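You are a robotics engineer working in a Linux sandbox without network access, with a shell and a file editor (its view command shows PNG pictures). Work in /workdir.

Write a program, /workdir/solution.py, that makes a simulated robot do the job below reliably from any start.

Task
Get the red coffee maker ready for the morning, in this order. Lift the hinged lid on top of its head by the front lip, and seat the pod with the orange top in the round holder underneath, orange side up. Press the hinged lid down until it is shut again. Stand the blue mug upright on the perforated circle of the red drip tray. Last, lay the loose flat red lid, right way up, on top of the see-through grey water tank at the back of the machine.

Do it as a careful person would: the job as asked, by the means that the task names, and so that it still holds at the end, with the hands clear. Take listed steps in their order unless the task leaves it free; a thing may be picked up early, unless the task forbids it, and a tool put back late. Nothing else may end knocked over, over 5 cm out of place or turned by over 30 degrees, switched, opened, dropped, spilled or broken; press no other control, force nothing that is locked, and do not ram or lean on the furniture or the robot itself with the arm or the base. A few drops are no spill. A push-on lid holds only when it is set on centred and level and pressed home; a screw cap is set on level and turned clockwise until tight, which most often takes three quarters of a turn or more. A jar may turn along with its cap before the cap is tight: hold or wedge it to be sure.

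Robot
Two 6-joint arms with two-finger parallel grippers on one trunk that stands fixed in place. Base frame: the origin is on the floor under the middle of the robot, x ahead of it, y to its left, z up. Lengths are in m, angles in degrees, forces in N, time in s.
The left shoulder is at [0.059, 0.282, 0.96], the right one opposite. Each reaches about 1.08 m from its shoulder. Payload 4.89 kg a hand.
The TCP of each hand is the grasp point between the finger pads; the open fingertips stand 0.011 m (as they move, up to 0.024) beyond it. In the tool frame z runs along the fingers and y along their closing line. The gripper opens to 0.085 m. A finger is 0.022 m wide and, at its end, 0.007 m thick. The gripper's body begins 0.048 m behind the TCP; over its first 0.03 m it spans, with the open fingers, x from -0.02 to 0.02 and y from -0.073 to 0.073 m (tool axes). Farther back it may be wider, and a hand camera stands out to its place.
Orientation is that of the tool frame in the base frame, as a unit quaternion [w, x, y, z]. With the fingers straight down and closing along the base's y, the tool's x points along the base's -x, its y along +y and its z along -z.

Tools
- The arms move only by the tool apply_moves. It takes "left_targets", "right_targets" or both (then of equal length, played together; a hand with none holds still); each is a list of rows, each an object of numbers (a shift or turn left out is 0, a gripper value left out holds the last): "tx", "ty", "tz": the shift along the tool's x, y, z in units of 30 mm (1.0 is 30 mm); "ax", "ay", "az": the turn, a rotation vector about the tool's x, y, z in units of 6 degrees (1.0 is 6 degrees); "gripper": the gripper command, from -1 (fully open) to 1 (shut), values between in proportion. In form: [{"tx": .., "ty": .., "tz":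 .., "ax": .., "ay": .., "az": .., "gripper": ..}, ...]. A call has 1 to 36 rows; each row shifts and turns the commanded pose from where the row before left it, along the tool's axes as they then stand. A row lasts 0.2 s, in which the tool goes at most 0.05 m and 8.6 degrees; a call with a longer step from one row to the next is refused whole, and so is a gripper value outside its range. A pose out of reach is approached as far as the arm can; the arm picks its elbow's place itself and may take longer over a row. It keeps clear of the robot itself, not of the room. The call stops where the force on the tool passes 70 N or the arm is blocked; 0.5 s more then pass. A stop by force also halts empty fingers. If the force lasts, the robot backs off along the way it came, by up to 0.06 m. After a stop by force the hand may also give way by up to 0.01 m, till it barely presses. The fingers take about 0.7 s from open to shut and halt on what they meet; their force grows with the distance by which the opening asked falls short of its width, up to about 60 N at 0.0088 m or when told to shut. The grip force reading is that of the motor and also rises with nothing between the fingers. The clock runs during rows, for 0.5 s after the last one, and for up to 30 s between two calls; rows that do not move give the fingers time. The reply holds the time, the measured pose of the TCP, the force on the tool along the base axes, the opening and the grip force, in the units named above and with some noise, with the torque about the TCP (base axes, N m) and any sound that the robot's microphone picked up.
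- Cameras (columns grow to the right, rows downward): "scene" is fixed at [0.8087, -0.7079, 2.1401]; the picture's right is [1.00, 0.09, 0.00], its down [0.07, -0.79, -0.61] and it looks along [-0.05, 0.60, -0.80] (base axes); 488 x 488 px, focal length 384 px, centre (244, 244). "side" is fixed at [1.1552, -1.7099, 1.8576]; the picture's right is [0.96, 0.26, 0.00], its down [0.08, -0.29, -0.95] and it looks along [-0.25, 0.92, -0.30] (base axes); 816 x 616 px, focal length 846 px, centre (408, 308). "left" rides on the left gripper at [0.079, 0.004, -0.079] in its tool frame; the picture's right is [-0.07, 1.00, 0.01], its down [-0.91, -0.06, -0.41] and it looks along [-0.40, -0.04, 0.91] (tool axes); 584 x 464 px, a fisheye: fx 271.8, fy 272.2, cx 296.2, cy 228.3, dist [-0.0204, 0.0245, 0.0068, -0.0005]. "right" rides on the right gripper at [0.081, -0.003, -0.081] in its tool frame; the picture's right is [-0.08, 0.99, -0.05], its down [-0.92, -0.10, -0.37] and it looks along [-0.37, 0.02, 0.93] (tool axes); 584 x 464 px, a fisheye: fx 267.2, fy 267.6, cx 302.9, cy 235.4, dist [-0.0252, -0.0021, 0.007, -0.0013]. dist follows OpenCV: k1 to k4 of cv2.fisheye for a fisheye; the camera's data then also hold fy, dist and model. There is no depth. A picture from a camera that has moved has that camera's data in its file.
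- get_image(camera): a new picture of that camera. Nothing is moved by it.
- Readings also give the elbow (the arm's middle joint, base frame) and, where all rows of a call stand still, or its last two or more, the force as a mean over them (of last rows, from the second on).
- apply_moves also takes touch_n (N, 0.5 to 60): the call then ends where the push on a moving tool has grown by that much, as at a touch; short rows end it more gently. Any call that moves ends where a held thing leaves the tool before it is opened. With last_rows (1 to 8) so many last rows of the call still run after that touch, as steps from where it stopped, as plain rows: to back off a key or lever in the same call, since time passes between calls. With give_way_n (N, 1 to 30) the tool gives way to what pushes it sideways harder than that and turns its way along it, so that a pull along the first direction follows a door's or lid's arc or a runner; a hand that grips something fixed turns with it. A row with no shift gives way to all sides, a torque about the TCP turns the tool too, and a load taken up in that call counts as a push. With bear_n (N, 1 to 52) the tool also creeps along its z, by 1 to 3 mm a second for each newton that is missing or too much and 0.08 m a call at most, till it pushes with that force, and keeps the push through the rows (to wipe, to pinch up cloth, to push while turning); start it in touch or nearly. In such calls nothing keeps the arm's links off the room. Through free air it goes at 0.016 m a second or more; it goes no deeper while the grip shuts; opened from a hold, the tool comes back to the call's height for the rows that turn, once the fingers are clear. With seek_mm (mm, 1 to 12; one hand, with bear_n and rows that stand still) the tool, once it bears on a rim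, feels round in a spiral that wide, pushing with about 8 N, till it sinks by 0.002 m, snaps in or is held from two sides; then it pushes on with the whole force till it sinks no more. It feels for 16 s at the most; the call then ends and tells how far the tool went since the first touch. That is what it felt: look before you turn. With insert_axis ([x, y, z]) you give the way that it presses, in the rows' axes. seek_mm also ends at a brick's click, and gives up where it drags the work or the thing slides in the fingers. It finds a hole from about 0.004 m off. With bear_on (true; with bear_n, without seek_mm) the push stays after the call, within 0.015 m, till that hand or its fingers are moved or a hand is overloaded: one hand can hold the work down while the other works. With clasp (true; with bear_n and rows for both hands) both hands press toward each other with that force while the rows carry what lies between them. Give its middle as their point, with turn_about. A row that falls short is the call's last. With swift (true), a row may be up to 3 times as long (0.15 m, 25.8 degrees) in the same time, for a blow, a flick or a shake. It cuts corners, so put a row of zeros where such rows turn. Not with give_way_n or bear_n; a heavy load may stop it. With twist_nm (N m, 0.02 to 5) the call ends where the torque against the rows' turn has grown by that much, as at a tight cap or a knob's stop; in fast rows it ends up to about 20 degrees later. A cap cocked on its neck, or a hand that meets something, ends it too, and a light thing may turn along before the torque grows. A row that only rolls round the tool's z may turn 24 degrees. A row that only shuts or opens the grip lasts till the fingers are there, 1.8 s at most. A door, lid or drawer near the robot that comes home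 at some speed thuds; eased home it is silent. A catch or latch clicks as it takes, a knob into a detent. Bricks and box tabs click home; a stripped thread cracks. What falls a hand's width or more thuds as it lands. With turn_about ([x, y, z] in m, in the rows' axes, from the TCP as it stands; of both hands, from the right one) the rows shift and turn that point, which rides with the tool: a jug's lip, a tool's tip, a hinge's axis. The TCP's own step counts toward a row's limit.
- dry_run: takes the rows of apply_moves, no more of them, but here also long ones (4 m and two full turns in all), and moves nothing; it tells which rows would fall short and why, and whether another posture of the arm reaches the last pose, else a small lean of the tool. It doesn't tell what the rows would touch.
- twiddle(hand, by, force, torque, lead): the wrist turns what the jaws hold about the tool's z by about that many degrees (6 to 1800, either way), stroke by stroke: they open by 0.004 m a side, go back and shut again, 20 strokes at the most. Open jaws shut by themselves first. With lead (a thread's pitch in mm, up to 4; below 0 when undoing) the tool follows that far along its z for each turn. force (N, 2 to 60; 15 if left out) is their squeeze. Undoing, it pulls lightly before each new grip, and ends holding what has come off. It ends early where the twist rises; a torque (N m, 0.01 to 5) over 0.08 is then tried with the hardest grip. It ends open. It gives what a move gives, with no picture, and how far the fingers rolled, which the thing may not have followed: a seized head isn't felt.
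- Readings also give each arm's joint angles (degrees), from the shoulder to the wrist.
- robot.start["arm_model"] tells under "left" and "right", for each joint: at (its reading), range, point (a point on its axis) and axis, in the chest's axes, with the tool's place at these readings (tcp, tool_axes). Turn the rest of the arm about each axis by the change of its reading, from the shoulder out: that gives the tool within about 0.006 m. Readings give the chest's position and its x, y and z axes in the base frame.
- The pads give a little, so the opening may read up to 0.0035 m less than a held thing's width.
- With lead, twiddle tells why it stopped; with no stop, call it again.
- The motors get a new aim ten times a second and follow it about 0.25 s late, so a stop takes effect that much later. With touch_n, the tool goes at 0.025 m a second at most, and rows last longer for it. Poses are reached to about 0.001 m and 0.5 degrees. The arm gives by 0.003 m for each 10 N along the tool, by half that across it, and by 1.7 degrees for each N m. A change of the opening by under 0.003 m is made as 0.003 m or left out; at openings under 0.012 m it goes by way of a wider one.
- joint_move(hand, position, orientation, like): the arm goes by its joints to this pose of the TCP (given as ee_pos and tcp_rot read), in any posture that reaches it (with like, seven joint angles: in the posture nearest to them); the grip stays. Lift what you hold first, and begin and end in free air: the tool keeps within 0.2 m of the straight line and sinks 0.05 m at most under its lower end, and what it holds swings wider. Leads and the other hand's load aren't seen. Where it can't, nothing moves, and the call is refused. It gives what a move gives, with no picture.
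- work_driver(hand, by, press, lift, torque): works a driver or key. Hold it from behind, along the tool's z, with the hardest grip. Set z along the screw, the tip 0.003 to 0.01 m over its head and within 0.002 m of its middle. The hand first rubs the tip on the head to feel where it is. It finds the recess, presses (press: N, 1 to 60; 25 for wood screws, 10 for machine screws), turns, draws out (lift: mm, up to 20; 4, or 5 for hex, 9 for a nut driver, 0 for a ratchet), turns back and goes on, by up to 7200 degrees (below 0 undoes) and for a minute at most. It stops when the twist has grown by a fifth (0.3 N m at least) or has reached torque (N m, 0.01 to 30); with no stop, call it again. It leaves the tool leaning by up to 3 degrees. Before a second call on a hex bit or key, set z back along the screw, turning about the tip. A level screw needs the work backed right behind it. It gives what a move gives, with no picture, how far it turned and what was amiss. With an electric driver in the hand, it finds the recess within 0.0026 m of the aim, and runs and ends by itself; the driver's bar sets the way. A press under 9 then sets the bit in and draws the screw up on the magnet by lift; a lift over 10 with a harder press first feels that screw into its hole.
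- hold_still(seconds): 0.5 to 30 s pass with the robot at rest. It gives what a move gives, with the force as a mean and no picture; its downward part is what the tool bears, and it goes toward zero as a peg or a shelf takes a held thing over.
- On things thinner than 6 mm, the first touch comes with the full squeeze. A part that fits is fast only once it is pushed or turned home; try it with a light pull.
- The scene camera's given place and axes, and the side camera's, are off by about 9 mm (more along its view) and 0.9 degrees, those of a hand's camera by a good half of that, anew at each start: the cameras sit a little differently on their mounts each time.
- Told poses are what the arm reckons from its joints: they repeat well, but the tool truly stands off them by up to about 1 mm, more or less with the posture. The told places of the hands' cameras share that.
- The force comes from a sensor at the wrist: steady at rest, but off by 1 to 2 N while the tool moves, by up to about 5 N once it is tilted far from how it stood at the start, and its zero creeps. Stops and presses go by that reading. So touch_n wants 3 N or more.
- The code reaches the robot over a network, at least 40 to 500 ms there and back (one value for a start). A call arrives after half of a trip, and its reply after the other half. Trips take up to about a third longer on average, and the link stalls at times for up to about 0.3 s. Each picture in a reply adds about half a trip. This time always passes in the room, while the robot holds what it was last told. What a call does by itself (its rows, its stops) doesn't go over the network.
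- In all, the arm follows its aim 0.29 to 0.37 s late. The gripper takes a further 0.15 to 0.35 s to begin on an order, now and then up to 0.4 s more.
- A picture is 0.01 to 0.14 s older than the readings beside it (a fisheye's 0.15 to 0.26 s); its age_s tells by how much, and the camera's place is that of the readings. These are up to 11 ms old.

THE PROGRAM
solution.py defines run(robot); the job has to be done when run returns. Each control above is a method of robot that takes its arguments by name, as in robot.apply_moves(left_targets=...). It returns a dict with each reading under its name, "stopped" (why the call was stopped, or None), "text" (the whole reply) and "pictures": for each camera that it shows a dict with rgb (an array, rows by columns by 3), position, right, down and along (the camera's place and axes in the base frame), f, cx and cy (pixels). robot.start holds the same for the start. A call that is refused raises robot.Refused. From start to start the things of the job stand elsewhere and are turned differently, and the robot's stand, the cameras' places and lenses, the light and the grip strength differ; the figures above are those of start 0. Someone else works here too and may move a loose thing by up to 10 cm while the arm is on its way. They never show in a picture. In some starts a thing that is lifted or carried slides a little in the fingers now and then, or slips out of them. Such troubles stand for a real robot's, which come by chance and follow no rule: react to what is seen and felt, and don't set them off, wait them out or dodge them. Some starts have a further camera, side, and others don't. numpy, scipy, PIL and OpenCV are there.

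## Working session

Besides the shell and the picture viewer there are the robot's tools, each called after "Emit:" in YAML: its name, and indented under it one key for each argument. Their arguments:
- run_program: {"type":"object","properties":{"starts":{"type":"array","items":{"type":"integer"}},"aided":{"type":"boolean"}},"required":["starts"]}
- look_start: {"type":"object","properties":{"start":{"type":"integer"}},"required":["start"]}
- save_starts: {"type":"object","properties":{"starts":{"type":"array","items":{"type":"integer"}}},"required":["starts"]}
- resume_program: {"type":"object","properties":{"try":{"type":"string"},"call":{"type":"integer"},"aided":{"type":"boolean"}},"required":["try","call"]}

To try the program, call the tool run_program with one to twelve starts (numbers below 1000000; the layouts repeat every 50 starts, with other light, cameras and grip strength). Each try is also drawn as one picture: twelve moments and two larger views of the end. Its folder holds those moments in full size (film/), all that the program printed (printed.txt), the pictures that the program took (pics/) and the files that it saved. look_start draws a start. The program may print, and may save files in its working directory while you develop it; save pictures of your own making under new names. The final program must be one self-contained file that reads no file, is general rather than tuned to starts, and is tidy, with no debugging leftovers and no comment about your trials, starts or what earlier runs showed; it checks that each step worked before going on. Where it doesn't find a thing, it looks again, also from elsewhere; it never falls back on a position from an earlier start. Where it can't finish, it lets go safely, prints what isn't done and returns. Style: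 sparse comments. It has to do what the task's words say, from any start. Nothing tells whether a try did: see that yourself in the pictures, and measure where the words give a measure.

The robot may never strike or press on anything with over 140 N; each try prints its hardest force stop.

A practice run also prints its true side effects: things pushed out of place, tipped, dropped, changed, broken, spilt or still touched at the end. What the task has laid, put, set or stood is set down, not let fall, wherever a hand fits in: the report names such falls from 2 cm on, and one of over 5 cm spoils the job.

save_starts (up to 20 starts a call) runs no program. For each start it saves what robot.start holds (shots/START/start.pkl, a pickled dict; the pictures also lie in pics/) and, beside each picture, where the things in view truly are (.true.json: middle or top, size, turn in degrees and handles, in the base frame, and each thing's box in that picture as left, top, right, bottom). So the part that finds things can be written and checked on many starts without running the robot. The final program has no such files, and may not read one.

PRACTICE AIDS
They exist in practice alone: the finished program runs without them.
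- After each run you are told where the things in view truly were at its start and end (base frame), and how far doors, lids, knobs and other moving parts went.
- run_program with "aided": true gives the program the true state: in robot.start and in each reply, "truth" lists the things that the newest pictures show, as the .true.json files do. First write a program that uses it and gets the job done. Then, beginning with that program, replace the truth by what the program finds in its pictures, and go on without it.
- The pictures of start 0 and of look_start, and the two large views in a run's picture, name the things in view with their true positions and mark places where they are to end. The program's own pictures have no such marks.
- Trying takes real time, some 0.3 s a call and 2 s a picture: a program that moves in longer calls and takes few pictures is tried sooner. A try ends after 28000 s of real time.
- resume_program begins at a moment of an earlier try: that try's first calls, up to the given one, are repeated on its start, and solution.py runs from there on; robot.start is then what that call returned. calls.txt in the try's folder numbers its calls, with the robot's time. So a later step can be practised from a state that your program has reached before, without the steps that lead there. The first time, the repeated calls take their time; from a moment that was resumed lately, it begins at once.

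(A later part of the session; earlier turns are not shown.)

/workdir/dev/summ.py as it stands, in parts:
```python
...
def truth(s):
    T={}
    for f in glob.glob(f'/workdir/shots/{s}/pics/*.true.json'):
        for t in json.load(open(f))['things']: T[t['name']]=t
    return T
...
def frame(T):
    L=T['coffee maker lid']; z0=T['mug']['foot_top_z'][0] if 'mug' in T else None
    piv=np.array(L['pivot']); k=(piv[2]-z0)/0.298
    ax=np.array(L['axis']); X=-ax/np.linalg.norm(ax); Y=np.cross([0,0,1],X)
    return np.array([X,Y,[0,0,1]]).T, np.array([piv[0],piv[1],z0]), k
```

View /workdir/dev/m1.png

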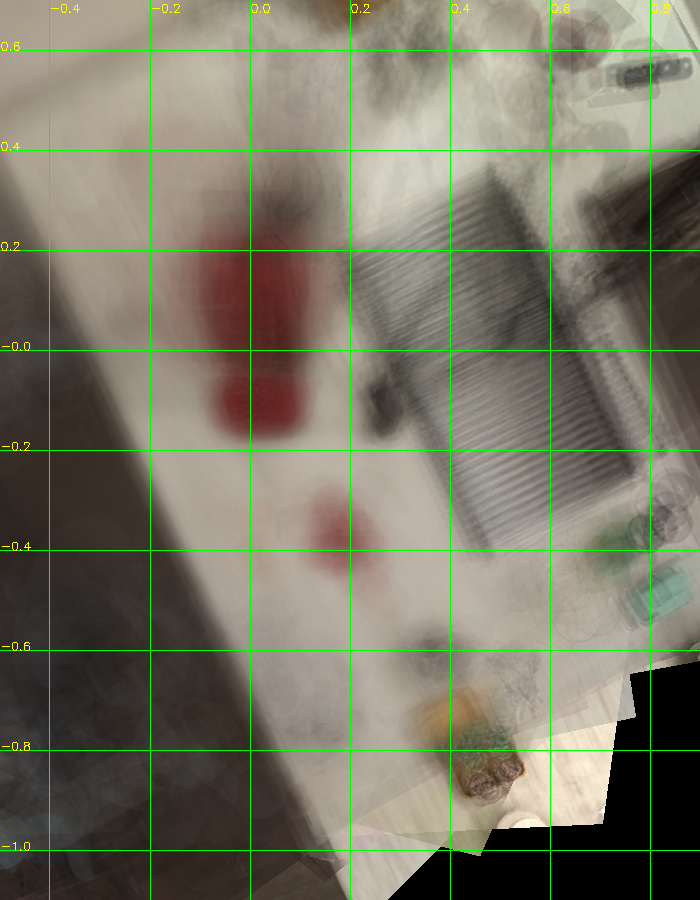

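```bash
mkdir -p /workdir/dev/parts; cd /workdir/dev/parts
cat > 00_head.py <<'E'
"""Readies the pod coffee maker: pod in, lid shut, mug on the tray, lid on the tank."""
import cv2
import numpy as np
from scipy import ndimage
from scipy.optimize import least_squares, minimize
from scipy.spatial.transform import Rotation

UP = np.array([0.0, 0.0, 1.0])
SIDES = ("left", "right")
FULL_GAP = 0.085


class Trouble(Exception):
    """A step did not work out."""


# ---------------------------------------------------------------- geometry

def unit(v):
    v = np.asarray(v, float)
    return v / np.maximum(np.linalg.norm(v, axis=-1, keepdims=True), 1e-12)


def wrap(degrees):
    return (degrees + 180.0) % 360.0 - 180.0


def turn(axis, degrees):
    return cv2.Rodrigues(unit(axis) * np.radians(degrees))[0]


def rotvec(R):
    return Rotation.from_matrix(R).as_rotvec()


def heading(v):
    return np.degrees(np.arctan2(v[1], v[0]))


def level(degrees):
    return np.array([np.cos(np.radians(degrees)), np.sin(np.radians(degrees)), 0.0])


def pose(p=(0, 0, 0), R=None):
    T = np.eye(4)
    T[:3, 3] = p
    if R is not None:
        T[:3, :3] = R
    return T


def inverse(T):
    return pose(-T[:3, :3].T @ T[:3, 3], T[:3, :3].T)


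def apply(T, points):
    return np.asarray(points, float) @ T[:3, :3].T + T[:3, 3]


def shifted(T, by):
    return pose(T[:3, 3] + by, T[:3, :3])


def apart(A, B):
    """Distance and angle between two poses."""
    return (np.linalg.norm(A[:3, 3] - B[:3, 3]),
            np.degrees(np.linalg.norm(rotvec(A[:3, :3].T @ B[:3, :3]))))


def between(A, B, t):
    R = A[:3, :3] @ cv2.Rodrigues(rotvec(A[:3, :3].T @ B[:3, :3]) * t)[0]
    return pose(A[:3, 3] + t * (B[:3, 3] - A[:3, 3]), R)


def subdivide(poses, step, degrees):
    out = [poses[0]]
    for A, B in zip(poses, poses[1:]):
        distance, angle = apart(A, B)
        n = max(1, int(np.ceil(max(distance / step, angle / degrees))))
        out += [between(A, B, (i + 1) / n) for i in range(n)]
    return out


def lean_of(T):
    return np.degrees(np.arccos(np.clip(T[2, 2], -1, 1)))


def tool_axes(azimuth, tilt, roll=0.0):
    """Fingers tilted from straight down toward azimuth; roll 0 has the camera below, 180 on top."""
    down = np.diag([-1.0, 1.0, -1.0])
    return turn(UP, azimuth) @ turn((0, 1, 0), -tilt) @ down @ turn(UP, roll)

E
cat > 10_kin.py <<'E'

# ---------------------------------------------------------------- arm model and free space

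class Kinematics:
    """One arm; the left is worked out as the mirror image of the right."""

    def __init__(self, side, start):
        model = start["arm_model"][side]
        point = np.array(model["point"])
        across = np.array(model["axis"][1])
        flat = point - np.outer(point @ across, across)
        self.base = np.array(start["chest position"]) + point[0]
        self.mirror = np.array([1.0, -1.0 if side == "left" else 1.0, 1.0])
        self.upper = np.linalg.norm(flat[3] - flat[1])
        self.fore = np.linalg.norm(flat[4] - flat[3])
        self.wrist = np.linalg.norm(point[6] - point[5])
        self.offset = abs((point[5] - point[0]) @ across)
        self.tool = np.linalg.norm(model["tcp"] - point[6])
        self.low, self.high = np.delete(np.array(model["range"]), 2, 0).T + [[4.0], [-4.0]]
        self.low[2] = self.low[4] = 14.0  # away from the stretched elbow and the wrist's singularity

    def chain(self, q):
        q = np.radians(np.atleast_2d(q))[:, :, None]
        out = np.hstack([np.cos(q[:, 0]), np.sin(q[:, 0]), 0 * q[:, 0]])
        across = np.cross(UP, out)

        def pointing(angle):
            return out * np.sin(angle) + UP * np.cos(angle)

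        elbow = self.upper * pointing(q[:, 1])
        wrist = elbow + self.fore * pointing(q[:, 1] + q[:, 2])
        link = pointing(q[:, 1] + q[:, 2] - q[:, 3] + np.pi / 2)
        hub = wrist + self.offset * across + self.wrist * link
        z = np.cross(across, link) * np.sin(q[:, 4]) + across * np.cos(q[:, 4])
        x = -link * np.cos(q[:, 5]) - np.cross(z, link) * np.sin(q[:, 5])
        m = self.mirror
        T = np.tile(np.eye(4), (len(q), 1, 1))
        T[:, :3] = np.stack([x * m, np.cross(z * m, x * m), z * m, (hub + self.tool * z) * m + self.base], -1)
        return T, across * m, link * m, elbow * m + self.base, wrist * m + self.base, hub * m + self.base

    def forward(self, q):
        return self.chain(q)[0]

    def solve(self, poses):
        """Joint angles in the start's posture, NaN where a pose is out of reach."""
        T = np.asarray(poses).reshape(-1, 4, 4)
        x, z = T[:, :3, 0] * self.mirror, T[:, :3, 2] * self.mirror
        hub = (T[:, :3, 3] - self.base) * self.mirror - self.tool * z
        with np.errstate(invalid="ignore", divide="ignore"):
            q0 = np.arctan2(hub[:, 1], hub[:, 0]) - np.arcsin(self.offset / np.hypot(hub[:, 0], hub[:, 1]))
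            out = np.stack([np.cos(q0), np.sin(q0), 0 * q0], 1)
            across = np.cross(UP, out)
            q4 = np.arccos((z * across).sum(1))
            link = unit(np.cross(z, across))
            wrist = hub - self.wrist * link
            r, h = (wrist * out).sum(1), wrist[:, 2]
            q2 = np.arccos((r * r + h * h - self.upper ** 2 - self.fore ** 2) / (2 * self.upper * self.fore))
            q1 = np.arctan2(r, h) - np.arctan2(self.fore * np.sin(q2), self.upper + self.fore * np.cos(q2))
            q3 = q1 + q2 + np.pi / 2 - np.arctan2((link * out).sum(1), link[:, 2])
            q5 = np.arctan2(-(x * np.cross(z, link)).sum(1), -(x * link).sum(1))
            q = np.degrees(np.stack([q0, q1, q2, q3, q4, q5], 1))
            q[:, 3] = (q[:, 3] - self.low[3]) % 360.0 + self.low[3]
            q[~((q >= self.low) & (q <= self.high)).all(1)] = np.nan
        return q

    def slack(self, q):
        """Degrees to the nearest joint limit."""
        return np.minimum(q - self.low, self.high - q).min(-1)

    def balls(self, q, extra):
        """Balls that cover the arm (upper arm and forearm first) and those given in the tool frame."""
        T, across, link, elbow, wrist, hub = self.chain(q)
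        z = T[:, :3, 2]
        parts = [(self.base + (elbow - self.base) * t + 0.138 * across, 0.066) for t in (0.3, 0.55, 0.8, 1.0)]
        parts += [(elbow + 0.03 * across, 0.068)]
        parts += [(elbow + (wrist - elbow) * t, 0.048) for t in (0.2, 0.36, 0.52, 0.68, 0.84)]
        parts += [(wrist + t * across, 0.052) for t in (-0.015, 0.06, self.offset)]
        parts += [(hub - t * link, 0.052) for t in (0.125, 0.05)]
        parts += [(hub + t * z, r) for t, r in ((-0.025, 0.052), (0.02, 0.048), (0.06, 0.046), (0.1, 0.044))]
        centres = np.concatenate([np.stack([c for c, _ in parts], 1),
                                  extra[:, :3] @ T[:, :3, :3].transpose(0, 2, 1) + T[:, None, :3, 3]], 1)
        return centres, np.concatenate([[r for _, r in parts], extra[:, 3]])


ARM_BALLS, WRIST_BALLS = 10, 19


def hand_balls(gap, tips=True):
    """Gripper and camera as balls (x, y, z, radius) in the tool frame."""
    half = gap / 2
    balls = [(0, 0, -0.11, 0.041), (0, 0.018, -0.072, 0.026), (0, -0.018, -0.072, 0.026),
             (0.086, 0, -0.094, 0.029), (0.055, 0, -0.11, 0.018)]
    for s in (-1, 1):
        balls += [(0, s * (0.036 + 0.45 * half), -0.062, 0.02), (0, s * (half + 0.016), -0.034, 0.015)]
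        if tips:
            balls += [(0, s * (half + 0.005), -0.012, 0.012), (0, s * (half + 0.004), 0.008, 0.012)]
    return np.array(balls)


class Space:
    """Boxes to keep clear of."""

    def __init__(self, boxes=()):
        self.boxes = list(boxes)

    def add(self, T, low, high):
        low, high = np.array(low, float), np.array(high, float)
        self.boxes.append((inverse(T @ pose((low + high) / 2)), (high - low) / 2))

    def distance(self, points):
        best = np.full(points.shape[:-1], 9.0)
        for into, half in self.boxes:
            d = np.abs(apply(into, points)) - half
            best = np.minimum(best, np.linalg.norm(np.maximum(d, 0), axis=-1) + np.minimum(d.max(-1), 0))
        return best


def joint_line(a, b, step=2.0):
    n = max(1, int(np.ceil(np.abs((b - a) * (1, 1, 0.8, 0.45, 0.4, 0.25)).max() / step)))
    return a + np.linspace(0, 1, n + 1)[:, None] * (b - a)


def find_path(clearance, start, goal, low, high, margin=0.03):
    """Corners of a path in joint space: straight if that is free, else by two random trees."""
    ends = np.minimum(clearance(np.array([start, goal])) - 0.003, margin)

    def free_part(a, b):
        line = joint_line(a, b, 1.2)
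        need = np.minimum(ends[0] + 0.001 * np.abs(line - start).max(1), ends[1] + 0.001 * np.abs(line - goal).max(1))
        blocked = np.flatnonzero(clearance(line) < np.minimum(need, margin))
        return (line[max(blocked[0] - 2, 0)], False) if len(blocked) else (b, True)

    def grow(tree, target):
        near = int(np.argmin([np.abs(q - target).sum() for q, _ in tree]))
        reached, whole = free_part(tree[near][0], target)
        tree.append((reached, near))
        return reached, whole

    def branch(tree):
        nodes, i = [], len(tree) - 1
        while i is not None:
            nodes.append(tree[i][0])
            i = tree[i][1]
        return nodes

    if free_part(start, goal)[1]:
        return [start, goal]
    rng = np.random.default_rng(1)
    trees = [(start, None)], [(goal, None)]
    for i in range(500):
        sample = start + rng.random() * (goal - start) + rng.normal(size=6) * min(10 + 0.4 * i, 55)
        reached, _ = grow(trees[i % 2], np.clip(sample, low, high))
        if grow(trees[1 - i % 2], reached)[1]:
            break
    else:
        return None
    path = branch(trees[0])[::-1] + branch(trees[1])[1:]
    for _ in range(50):
        if len(path) < 3:
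            break
        i, j = np.sort(rng.choice(len(path) - 1, 2, replace=False))
        a, b = (path[n] + rng.random() * (path[n + 1] - path[n]) for n in (i, j))
        if free_part(path[i], path[j + 1])[1]:
            path = path[:i + 1] + path[j + 1:]
        elif free_part(a, b)[1]:
            path = path[:i + 1] + [a, b] + path[j + 1:]
    return path

E
cat > 20_arm.py <<'E'

# ---------------------------------------------------------------- moving an arm

class Arm:
    def __init__(self, side, job):
        self.side, self.job = side, job
        self.kin = Kinematics(side, job.robot.start)
        self.load = np.zeros((0, 4))
        self.mount = np.zeros(6)

    def read(self, name):
        return np.array(self.job.reply[f"{self.side}_{name}"], float)

    @property
    def tcp(self):
        return pose(self.read("ee_pos"), Rotation.from_quat(np.roll(self.read("tcp_rot"), -1)).as_matrix())

    @property
    def joints(self):
        return np.delete(self.read("joint angles"), 2)

    @property
    def gap(self):
        return float(self.read("finger_gap"))

    @property
    def force(self):
        return self.read("ft_force")

    @property
    def other(self):
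        return self.job.arms[SIDES[self.side == "left"]]

    def clearance(self, q, space, hand=None, alone=False):
        """Least distance to the room, to the arm's own links and to the other arm."""
        if hand is None:
            hand = np.vstack([hand_balls(self.gap), self.load])
        centres, radii = self.kin.balls(q, hand)

        def gaps(a, ra, b, rb):
            return (np.linalg.norm(a[:, :, None] - b[:, None], axis=-1) - ra[:, None] - rb).min((1, 2))

        best = (space.distance(centres) - radii).min(1)
        own = gaps(centres[:, WRIST_BALLS:], radii[WRIST_BALLS:], centres[:, :ARM_BALLS], radii[:ARM_BALLS])
        folded = gaps(centres[:, ARM_BALLS:], radii[ARM_BALLS:], centres[:, :4], radii[:4])
        best = np.minimum(best, np.minimum(own, folded) - 0.005)
        if not alone:
            theirs = self.other.kin.balls(self.other.joints, hand_balls(FULL_GAP))
            best = np.minimum(best, gaps(centres, radii, *theirs) - 0.03)
        return best

    def rate(self, poses, space, hand=None):
        """Clearance and joint angles at each pose, the other arm left aside; -1 where out of reach."""
        q = self.kin.solve(poses)
        clear = np.full(len(q), -1.0)
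        good = np.flatnonzero(~np.isnan(q[:, 0]))
        for part in np.array_split(good, len(good) // 500 + 1):
            if len(part):
                clear[part] = self.clearance(q[part], space, hand, alone=True)
        return clear, q

    def send(self, rows, **options):
        for i in range(0, len(rows), 36):
            reply = self.job.call("apply_moves", **{f"{self.side}_targets": rows[i:i + 36]}, **options)
            if reply["stopped"]:
                return reply["stopped"]
        return None

    def follow(self, poses, speed=0.2, spin=38.0, gap=None, **options):
        """Goes along the poses with a soft start and end; gives the reason if it was stopped."""
        poses = [self.tcp] + list(poses)
        costs = [max(d / speed, a / spin, 1e-6) / 0.2 for d, a in map(apart, poses, poses[1:])]
        marks = np.concatenate([[0], np.cumsum(costs)])
        if marks[-1] < 0.5:
            steps = np.ones(1)
        else:
            steps = np.concatenate([[0.5], np.ones(int(np.ceil(marks[-1])) - 1), [0.5]])
        rows, last = [], poses[0]
        for mark in np.cumsum(steps) / steps.sum() * marks[-1]:
            i = int(np.clip(np.searchsorted(marks, mark) - 1, 0, len(costs) - 1))
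            now = between(poses[i], poses[i + 1], (mark - marks[i]) / costs[i])
            change = inverse(last) @ now
            values = np.concatenate([change[:3, 3] / 0.03, np.degrees(rotvec(change[:3, :3])) / 6])
            rows.append(dict(zip(("tx", "ty", "tz", "ax", "ay", "az"), map(float, values))))
            last = now
        if gap is not None:
            rows[0]["gripper"] = self.grip_value(gap)
        return self.send(rows, **options)

    @staticmethod
    def grip_value(gap):
        return float(np.clip(1 - 2 * gap / FULL_GAP, -1, 1))

    def grip(self, gap):
        self.send([{"gripper": self.grip_value(gap)}, {}, {}])

    def travel(self, goal, space, speed=0.22, gap=None):
        """Goes through free space to a pose or to joint angles."""
        q = goal if np.ndim(goal) == 1 else self.kin.solve(goal)[0]
        if np.isnan(q[0]):
            raise Trouble(f"a pose is out of the {self.side} arm's reach")
        path = find_path(lambda line: self.clearance(line, space), self.joints, q, self.kin.low, self.kin.high)
        if path is None:
            raise Trouble(f"the {self.side} arm has no free way")
        poses = list(self.kin.forward(np.vstack([joint_line(a, b)[1:] for a, b in zip(path, path[1:])])))
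        stopped = self.follow(poses, speed, gap=gap)
        if stopped:
            raise Trouble(f"the {self.side} arm was stopped on its way: {stopped}")

E
cd ..; cat > build.sh <<'E'
#!/bin/bash
# usage: build.sh file...   (concatenates into solution.py)
cd /workdir/dev; cat "$@" > /workdir/solution.py; python3 -m py_compile /workdir/solution.py
E
cat > x_base.py <<'E'

import pickle
np.set_printoptions(precision=4,suppress=True,linewidth=200)
class XJob:
    def __init__(self, robot):
        self.robot=robot; self.reply=dict(robot.start); self.truth={}
        self.note(robot.start)
        self.arms={s:Arm(s,self) for s in SIDES}
        T=self.truth; L=T['coffee maker lid']; z0=T['mug']['foot_top_z'][0]
        piv=np.array(L['pivot']); self.k=k=(piv[2]-z0)/0.298
        self.yaw=heading(-np.array(L['axis']))
        self.M=M=pose((piv[0],piv[1],z0),turn(UP,self.yaw))
        K=M@pose(R=turn(UP,25.3))
        sp=Space()
        sp.add(np.eye(4),(-0.2,-0.6,0),(0.2,0.6,0.82)); sp.add(np.eye(4),(-0.2,-0.1,0),(0.1,0.1,1.7))
        a=lambda F,lo,hi: sp.add(F,np.array(lo)*k,np.array(hi)*k)
        a(K,(-0.32,-2,-1),(1,2,0)); a(K,(-2,0.62,-1),(2,2,2)); a(K,(0.12,0.25,0.45),(2,2,2))
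        a(K,(0.12,-0.3,0),(0.5,-0.19,0.5)); a(M,(-0.07,0.22,0),(0.14,0.42,0.36))
        self.room=Space(sp.boxes)
        a(K,(-0.32,-2,-1),(1,-0.15,0.11))
        a(M,(-0.066,-0.035,0),(0.108,0.14,0.28)); a(M,(-0.058,-0.13,0.19),(0.058,0.015,0.36)); a(M,(-0.08,-0.19,0),(0.11,0,0.04))
        self.space=sp; self.shots=[]
        self.cam={}
        for s in SIDES:
            p=robot.start['pictures'][s]
            self.cam[s]=inverse(self.arms[s].tcp)@pose(p['position'],np.array([p['right'],p['down'],p['along']]).T)
    def note(self,r):
        t=r.get('truth') or []
        if isinstance(t,dict): t=t.get('things',[])
        for x in t: self.truth[x['name']]=x
    def call(self,name,**kw):
        r=getattr(self.robot,name)(**kw); self.reply.update(r); self.note(r); return r
    def shot(self,side):
        r=self.call('get_image',camera=side)
        p=dict(r['pictures'][side]); p['side']=side
        if side in SIDES: p['tcp']=self.arms[side].tcp; p['gap']=self.arms[side].gap
        p['truth']=dict(self.truth)
        self.shots.append(p); pickle.dump((self.shots,self.M,self.k),open('shots.pkl','wb'))
    def view(self,eye,target,sides=SIDES):
        best=None
        z=unit(target-eye); x=unit(np.cross(z,UP)+1e-6); C=np.array([x,np.cross(z,x),z]).T
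        for s in sides:
            arm=self.arms[s]
            Ts=[pose(eye,C@turn(UP,r)@turn((1,0,0),-12))@inverse(self.cam[s]) for r in range(0,360,15)]
            c,q=arm.rate(Ts,self.space)
            for i in np.flatnonzero(c>0.025):
                if arm.clearance(q[i],self.space)[0]<0.02: continue
                cost=np.abs(q[i]-arm.joints).max()-min(arm.kin.slack(q[i]),15)*4
                if best is None or cost<best[0]: best=(cost,arm,q[i])
        if best is None: print('no view'); return False
        _,arm,q=best
        try: arm.travel(q,self.space)
        except Trouble as e: print(e); return False
        print(len(self.shots),arm.side,'t',self.reply['t'],'dq',np.round(arm.joints-q,1),'err',np.array(apart(arm.tcp,arm.kin.forward(q)[0])),'fk',np.array(apart(arm.tcp,arm.kin.forward(arm.joints)[0])))
        self.shot(arm.side); return True
    def orbit(self,target,az,el,d,sides=SIDES):
        return self.view(target+d*(level(self.yaw+az)*np.cos(np.radians(el))+UP*np.sin(np.radians(el))),target,sides)
E
cat > x1.py <<'E'

def run(robot):
    j=XJob(robot); k=j.k; M=j.M
    r=j.call('apply_moves',left_targets=[{}]); print(r['text'][:1500]); print(list(r), list(r['pictures']))
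    r=j.call('get_image',camera='left'); print(list(r), r['text'][:300])
    head=apply(M,np.array([0,-0.05,0.3])*k); mid=apply(M,np.array([0.02,0,0.18])*k); tank=apply(M,np.array([0.02,0.1,0.27])*k)
    for a in [(mid,180,10,0.36),(head,180,0,0.22),(head,180,35,0.22),(head,180,88,0.2),(tank,180,88,0.22),(tank,170,45,0.2),(head,-135,30,0.22),(head,-90,30,0.24),(head,-90,0,0.24),(mid,-90,10,0.36),(mid,-130,15,0.36)]:
        j.orbit(*a)
    for n in ['water tank lid','mild coffee pod','mug']:
        c=np.array(j.truth[n]['centre'])
        j.orbit(c,180,85,0.24); j.orbit(c,180,40,0.27); j.orbit(c,-120,40,0.27)
E
chmod +x build.sh; ./build.sh parts/00_head.py parts/10_kin.py parts/20_arm.py x_base.py x1.py; cd ..; python3 -c "
import pickle,numpy as np
from solution import *
for s in (0,1,4,12):
  st=pickle.load(open(f'shots/{s}/start.pkl','rb'))
  for side in SIDES:
    k=Kinematics(side,st); q=np.delete(st[side+'_joint angles'],2); T=k.forward(q)[0]
    print(q,T[:3,3]-st[side+'_ee_pos'],np.abs(k.solve(T)-q).max(),np.abs(T[:3,:3].T-st['arm_model'][side]['tool_axes']).max().round(4),np.array([k.upper,k.fore,k.wrist,k.offset,k.tool]))
"
```

```text
[ 0.6 -3.8 80.9 77.  90.1  0.3] [ 0.0413 -0.0009  0.1003] 2.842170943040401e-14 0.0005 [0.425  0.3921 0.1415 0.134  0.142 ]
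[ 0.5 -3.8 80.9 77.1 90.   0.5] [0.0416 0.0002 0.1   ] 2.842170943040401e-14 0.0007 [0.425  0.392  0.1414 0.134  0.1421]
[  7.3 -12.1  50.1  38.   90.    7.4] [ 0.0416 -0.0052  0.1   ] 1.7763568394002505e-15 0.0016 [0.425  0.3919 0.1414 0.134  0.142 ]
[32.2 20.7 13.  33.6 90.  32.2] [0.0357 0.0222 0.0994] nan 0.0013 [0.425  0.392  0.1414 0.134  0.142 ]
[-86.7 -20.1  93.4  73.5  90.2 -86.9] [0.0028 0.041  0.1007] 2.842170943040401e-14 0.0016 [0.425  0.392  0.1415 0.134  0.1421]
[ 0.5 -3.8 80.9 77.2 90.   0.5] [0.0415 0.0003 0.1001] 1.4210854715202004e-14 0.0008 [0.425  0.392  0.1414 0.1341 0.1421]
[ 0.5 -3.8 80.9 77.1 90.   0.5] [ 0.0418 -0.0005  0.1002] 2.842170943040401e-14 0.0006 [0.425  0.392  0.1414 0.134  0.142 ]
[-86.9 -20.   93.4  73.4  90.  -86.9] [ 0.0023 -0.0418  0.1001] 2.842170943040401e-14 0.0012 [0.425  0.392  0.1415 0.134  0.142 ]
```

```bash
cd /workdir/dev; python3 - <<'E'
s=open('parts/10_kin.py').read()
s=s.replace('self.wrist = np.linalg.norm(point[6] - point[5])','self.wrist = abs((point[6] - point[5]) @ model["axis"][5])')
s=s.replace('self.tool = np.linalg.norm(model["tcp"] - point[6])','self.tool = abs((model["tcp"] - point[5]) @ model["axis"][6])')
open('parts/10_kin.py','w').write(s)
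E
./build.sh parts/00_head.py parts/10_kin.py parts/20_arm.py x_base.py x1.py; cd ..; python3 -c "
import pickle,numpy as np
from solution import *
e=[];el=[]
for s in range(50):
  st=pickle.load(open(f'shots/{s}/start.pkl','rb'))
  for side in SIDES:
    k=Kinematics(side,st); q=np.delete(st[side+'_joint angles'],2); T=k.forward(q)[0]
    e.append(T[:3,3]-st[side+'_ee_pos']); el.append(q)
print(np.abs(e).max(0),np.min(el,0),np.max(el,0))
"
```

```text
[0.0006 0.0008 0.0009] [-86.9 -31.3   6.3   7.6  89.8 -86.9] [35.4 20.7 93.4 77.2 90.2 35.5]
```

Emit:
run_program:
  starts: [13]
  aided: true

```text
start 13: the program ran to its end; ended at 63 s after 34 calls; force stops 0; side effects: none; picture: runs/004_start13/film.png
truly, at the start (base frame, m): coffee maker lid middle [0.846, 0.225, 1.206], turned to -0.0 degrees (shut 0.0, open 80.0); mild coffee pod middle [0.729, -0.071, 0.914], turned -84.0 degrees; mug middle [0.657, -0.492, 0.938], turned -13.0 degrees; drip tray top [0.828, 0.177, 0.925], turned -12.0 degrees; water tank lid middle [0.868, -0.141, 0.903], turned 68.0 degrees; coffee maker water tank middle [0.929, 0.361, 1.053], turned -24.0 degrees
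truly, at the end (base frame, m): coffee maker lid middle [0.846, 0.225, 1.206], turned to -0.0 degrees (shut 0.0, open 80.0); mild coffee pod middle [0.729, -0.071, 0.914], turned -84.0 degrees; pod holder top [0.839, 0.209, 1.144], turned -24.0 degrees; mug middle [0.657, -0.492, 0.938], turned -13.0 degrees; drip tray top [0.828, 0.177, 0.925], turned -12.0 degrees; water tank lid middle [0.868, -0.141, 0.903], turned 68.0 degrees; coffee maker water tank middle [0.929, 0.361, 1.053], turned -24.0 degrees; decaf coffee pod middle [0.91, -0.596, 0.919], turned 44.0 degrees; coffee maker drip tray middle [0.848, 0.17, 0.908], turned -12.0 degrees; dark coffee pod middle [0.917, -0.665, 0.919], turned 1.0 degrees; pod tray middle [0.937, -0.594, 0.901], turned 4.0 degrees; eight ounce brew button middle [0.925, 0.217, 1.051], slid to -0.0 (shut 0.0, open 0.002); six ounce brew button middle [0.925, 0.217, 1.019], slid to -0.0 (shut 0.0, open 0.002); decaf coffee pod middle [0.965, -0.592, 0.919], turned 164.0 degrees; coffee maker power button middle [0.925, 0.217, 0.982], slid to -0.0 (shut 0.0, open 0.002); dark coffee pod middle [0.973, -0.664, 0.919], turned 121.0 degrees
truly, parts that move: coffee maker lid turns from 0 (shut) to 80 (open) degrees: -0 at the start, -0 to -0 on the way, -0 at the end; eight ounce brew button slides from 0 (shut) to 2 (open) mm: -0 at the start, -0 to -0 on the way, -0 at the end; six ounce brew button slides from 0 (shut) to 2 (open) mm: -0 at the start, -0 to -0 on the way, -0 at the end; coffee maker power button slides from 0 (shut) to 2 (open) mm: -0 at the start, -0 to -0 on the way, -0 at the end; tap spout turns from 0 (shut) to -60 (open) degrees: 0 at the start, 0 to 0 on the way, 0 at the end; tap lever turns from 0 (shut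) to 55 (open) degrees: 0 at the start, 0 to 0 on the way, 0 at the end
8, 90.1, 20.9]
left_elbow: [0.0499, 0.416, 1.385]
right_ee_pos: [0.3651, -0.13, 1.4247]
right_tcp_rot: [-0.001, -0.003, 1.0, 0.0]
right_ft_force: [0.0, 0.1, 0.1]
right_mean force: [0.01, 0.0, -0.01]
right_moment: [-0.02, 0.0, 0.0]
right_finger_gap: 0.0851
right_gripper_force: 0.2
right_joint angles: [25.0, 3.8, 0.0, 40.1, 43.7, 89.9, 24.7]
right_elbow: [0.0819, -0.4022, 1.3842]
left joints allow a turn about the tool's z of: [190.0, -150.0]
chest position: [0.0, 0.0001, 0.9601]
chest axes: [[1.0, 0.0, 0.0], [0.0, 1.0, 0.0], [0.0, 0.0, 1.0]]
['stopped', 'text', 't', 'left_ee_pos', 'left_tcp_rot', 'left_ft_force', 'left_mean force', 'left_moment', 'left_finger_gap', 'left_gripper_force', 'left_joint angles', 'left_elbow', 'right_ee_pos', 'right_tcp_rot', 'right_ft_force', 'right_mean force', 'right_moment', 'right_finger_gap', 'right_gripper_force', 'right_joint angles', 'right_elbow', "left joints allow a turn about the tool's z of", 'chest position', 'chest axes', 'truth', 'pictures'] []
['stopped', 'text', 'taken', 'truth', 'pictures'] taken
0 left t 5.3 dq [ 0.1 -0.1  0.1  0.   0.3  0. ] err [0.0005 0.209 ] fk [0.0004 0.0582]
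1 left t 7.5 dq [-0.1  0.  -0.1 -0.1 -0.1  0.1] err [0.0008 0.1434] fk [0.0005 0.0977]
2 left t 11.1 dq [ 0.  -0.1 -0.1 -0.2  0.  -0.1] err [0.0008 0.094 ] fk [0.0005 0.0923]
3 left t 15.6 dq [-0.1 -0.6  1.   0.7 -0.1 -0.4] err [0.0014 0.4002] fk [0.0008 0.0724]
no view
4 left t 18.9 dq [ 0.1  0.  -0.  -0.2  0.  -0.1] err [0.0011 0.2329] fk [0.0007 0.0745]
5 left t 22.7 dq [0.  0.  0.2 0.4 0.  0. ] err [0.0003 0.267 ] fk [0.0006 0.0807]
6 left t 25.7 dq [-0.1  0.2 -0.3 -0.5  0.   0.1] err [0.0008 0.3665] fk [0.0005 0.134 ]
no view
7 left t 28.1 dq [ 0.  -0.1  0.1 -0.1  0.1  0.3] err [0.0005 0.2177] fk [0.0004 0.0578]
8 left t 31.2 dq [-0.1 -0.  -0.1 -0.1 -0.1  0.2] err [0.0011 0.2358] fk [0.0008 0.0758]
9 left t 39.3 dq [ 0.   0.2 -0.4 -0.3 -0.  -0.2] err [0.001  0.4002] fk [0.0007 0.1393]
10 left t 44.7 dq [ 0.  -0.1  0.2  0.4  0.2  0.1] err [0.0004 0.2876] fk [0.0003 0.0578]
no view
11 left t 48.4 dq [-0.1 -0.2  0.1  0.  -0.   0. ] err [0.0011 0.1493] fk [0.0012 0.2134]
12 left t 52.2 dq [ 0.  -0.   0.2  0.2  0.   0. ] err [0.001  0.1757] fk [0.0005 0.1487]
no view
13 right t 56.6 dq [ 0.   0.  -0.1 -0.2  0.2  0.3] err [0.0005 0.2736] fk [0.0003 0.1338]
14 right t 59.5 dq [-0.2 -0.1  0.   0.1 -0.3  0.1] err [0.0004 0.4537] fk [0.0003 0.0823]
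15 right t 62.7 dq [ 0.2  0.1 -0.3 -0.2  0.3  0.2] err [0.0003 0.3479] fk [0.0007 0.1376]
```

```bash
cd /workdir; ls runs/004_start13; cat > dev/vis.py <<'E'
import pickle,cv2,numpy as np,sys,glob
np.set_printoptions(precision=4,suppress=True,linewidth=200)
def camT(p):
    T=np.eye(4); T[:3,:3]=np.array([p['right'],p['down'],p['along']]).T; T[:3,3]=p['position']; return T
def proj(p,P,T=None):
    T=camT(p) if T is None else T
    c=(P-T[:3,3])@T[:3,:3]
    if 'dist' in p:
        r=np.hypot(c[...,0],c[...,1])+1e-12; th=np.arctan2(r,c[...,2]); d=p['dist']; t2=th*th
        s=th*(1+t2*(d[0]+t2*(d[1]+t2*(d[2]+t2*d[3]))))/r
    else: s=1/c[...,2]
    return np.stack([c[...,0]*s*p['f']+p['cx'],c[...,1]*s*p.get('fy',p['f'])+p['cy']],-1)
def crop(p,target,half,n=480,up=(0,0,1),T=None):
    T=camT(p) if T is None else T
    z=target-T[:3,3]; D=np.linalg.norm(z); z=z/D; x=np.cross(z,up); x/=np.linalg.norm(x); y=np.cross(z,x)
    g=np.linspace(-half,half,n); P=target+g[None,:,None]*x+g[:,None,None]*y
    uv=proj(p,P,T).astype('f4')-0.5
    im=cv2.remap(p['rgb'],uv[...,0],uv[...,1],cv2.INTER_CUBIC)[:,:,::-1].copy()
    def to(Q):
        c=np.asarray(Q)-T[:3,3]; return (np.stack([c@x,c@y],-1)/(c@z)[...,None]*D+half)/(2*half)*(n-1)
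    return im,to
def grid(ims,w,name='/workdir/dev/m1.png'):
    ims=list(ims)
    while len(ims)%w: ims.append(ims[0]*0)
    cv2.imwrite(name,np.vstack([np.hstack(ims[i:i+w]) for i in range(0,len(ims),w)]))
def label(im,t): cv2.putText(im,str(t),(4,18),0,0.6,(0,255,255),2); return im
E
python3 - <<'E'
import sys; sys.path.insert(0,'dev')
from vis import *
S,M,k=pickle.load(open('runs/004_start13/shots.pkl','rb'))
W=lambda v:M[:3,:3]@np.array(v)*k+M[:3,3]
T=S[-1]['truth']; c=lambda n:np.array(T[n]['centre'])
h=W([0,-.05,.3]); Y=M[:3,1]
L=[(0,W([0,0,.18]),.22),(1,h,.11),(2,h,.11),(3,W([0,0,.3]),.17,Y),(4,W([.02,.1,.27]),.11),(5,h,.11),(6,h,.11),(8,W([0,-.05,.18]),.22),(9,c('water tank lid'),.1,Y),(10,c('water tank lid'),.1),(12,c('mild coffee pod'),.05),(14,c('mug'),.1)]
grid([label(crop(S[a[0]],a[1],a[2],460,*a[3:])[0],a[0]) for a in L],4)
E
```

```text
calls.txt
film
film.png
pics
printed.txt
shots.pkl
solution.py
```

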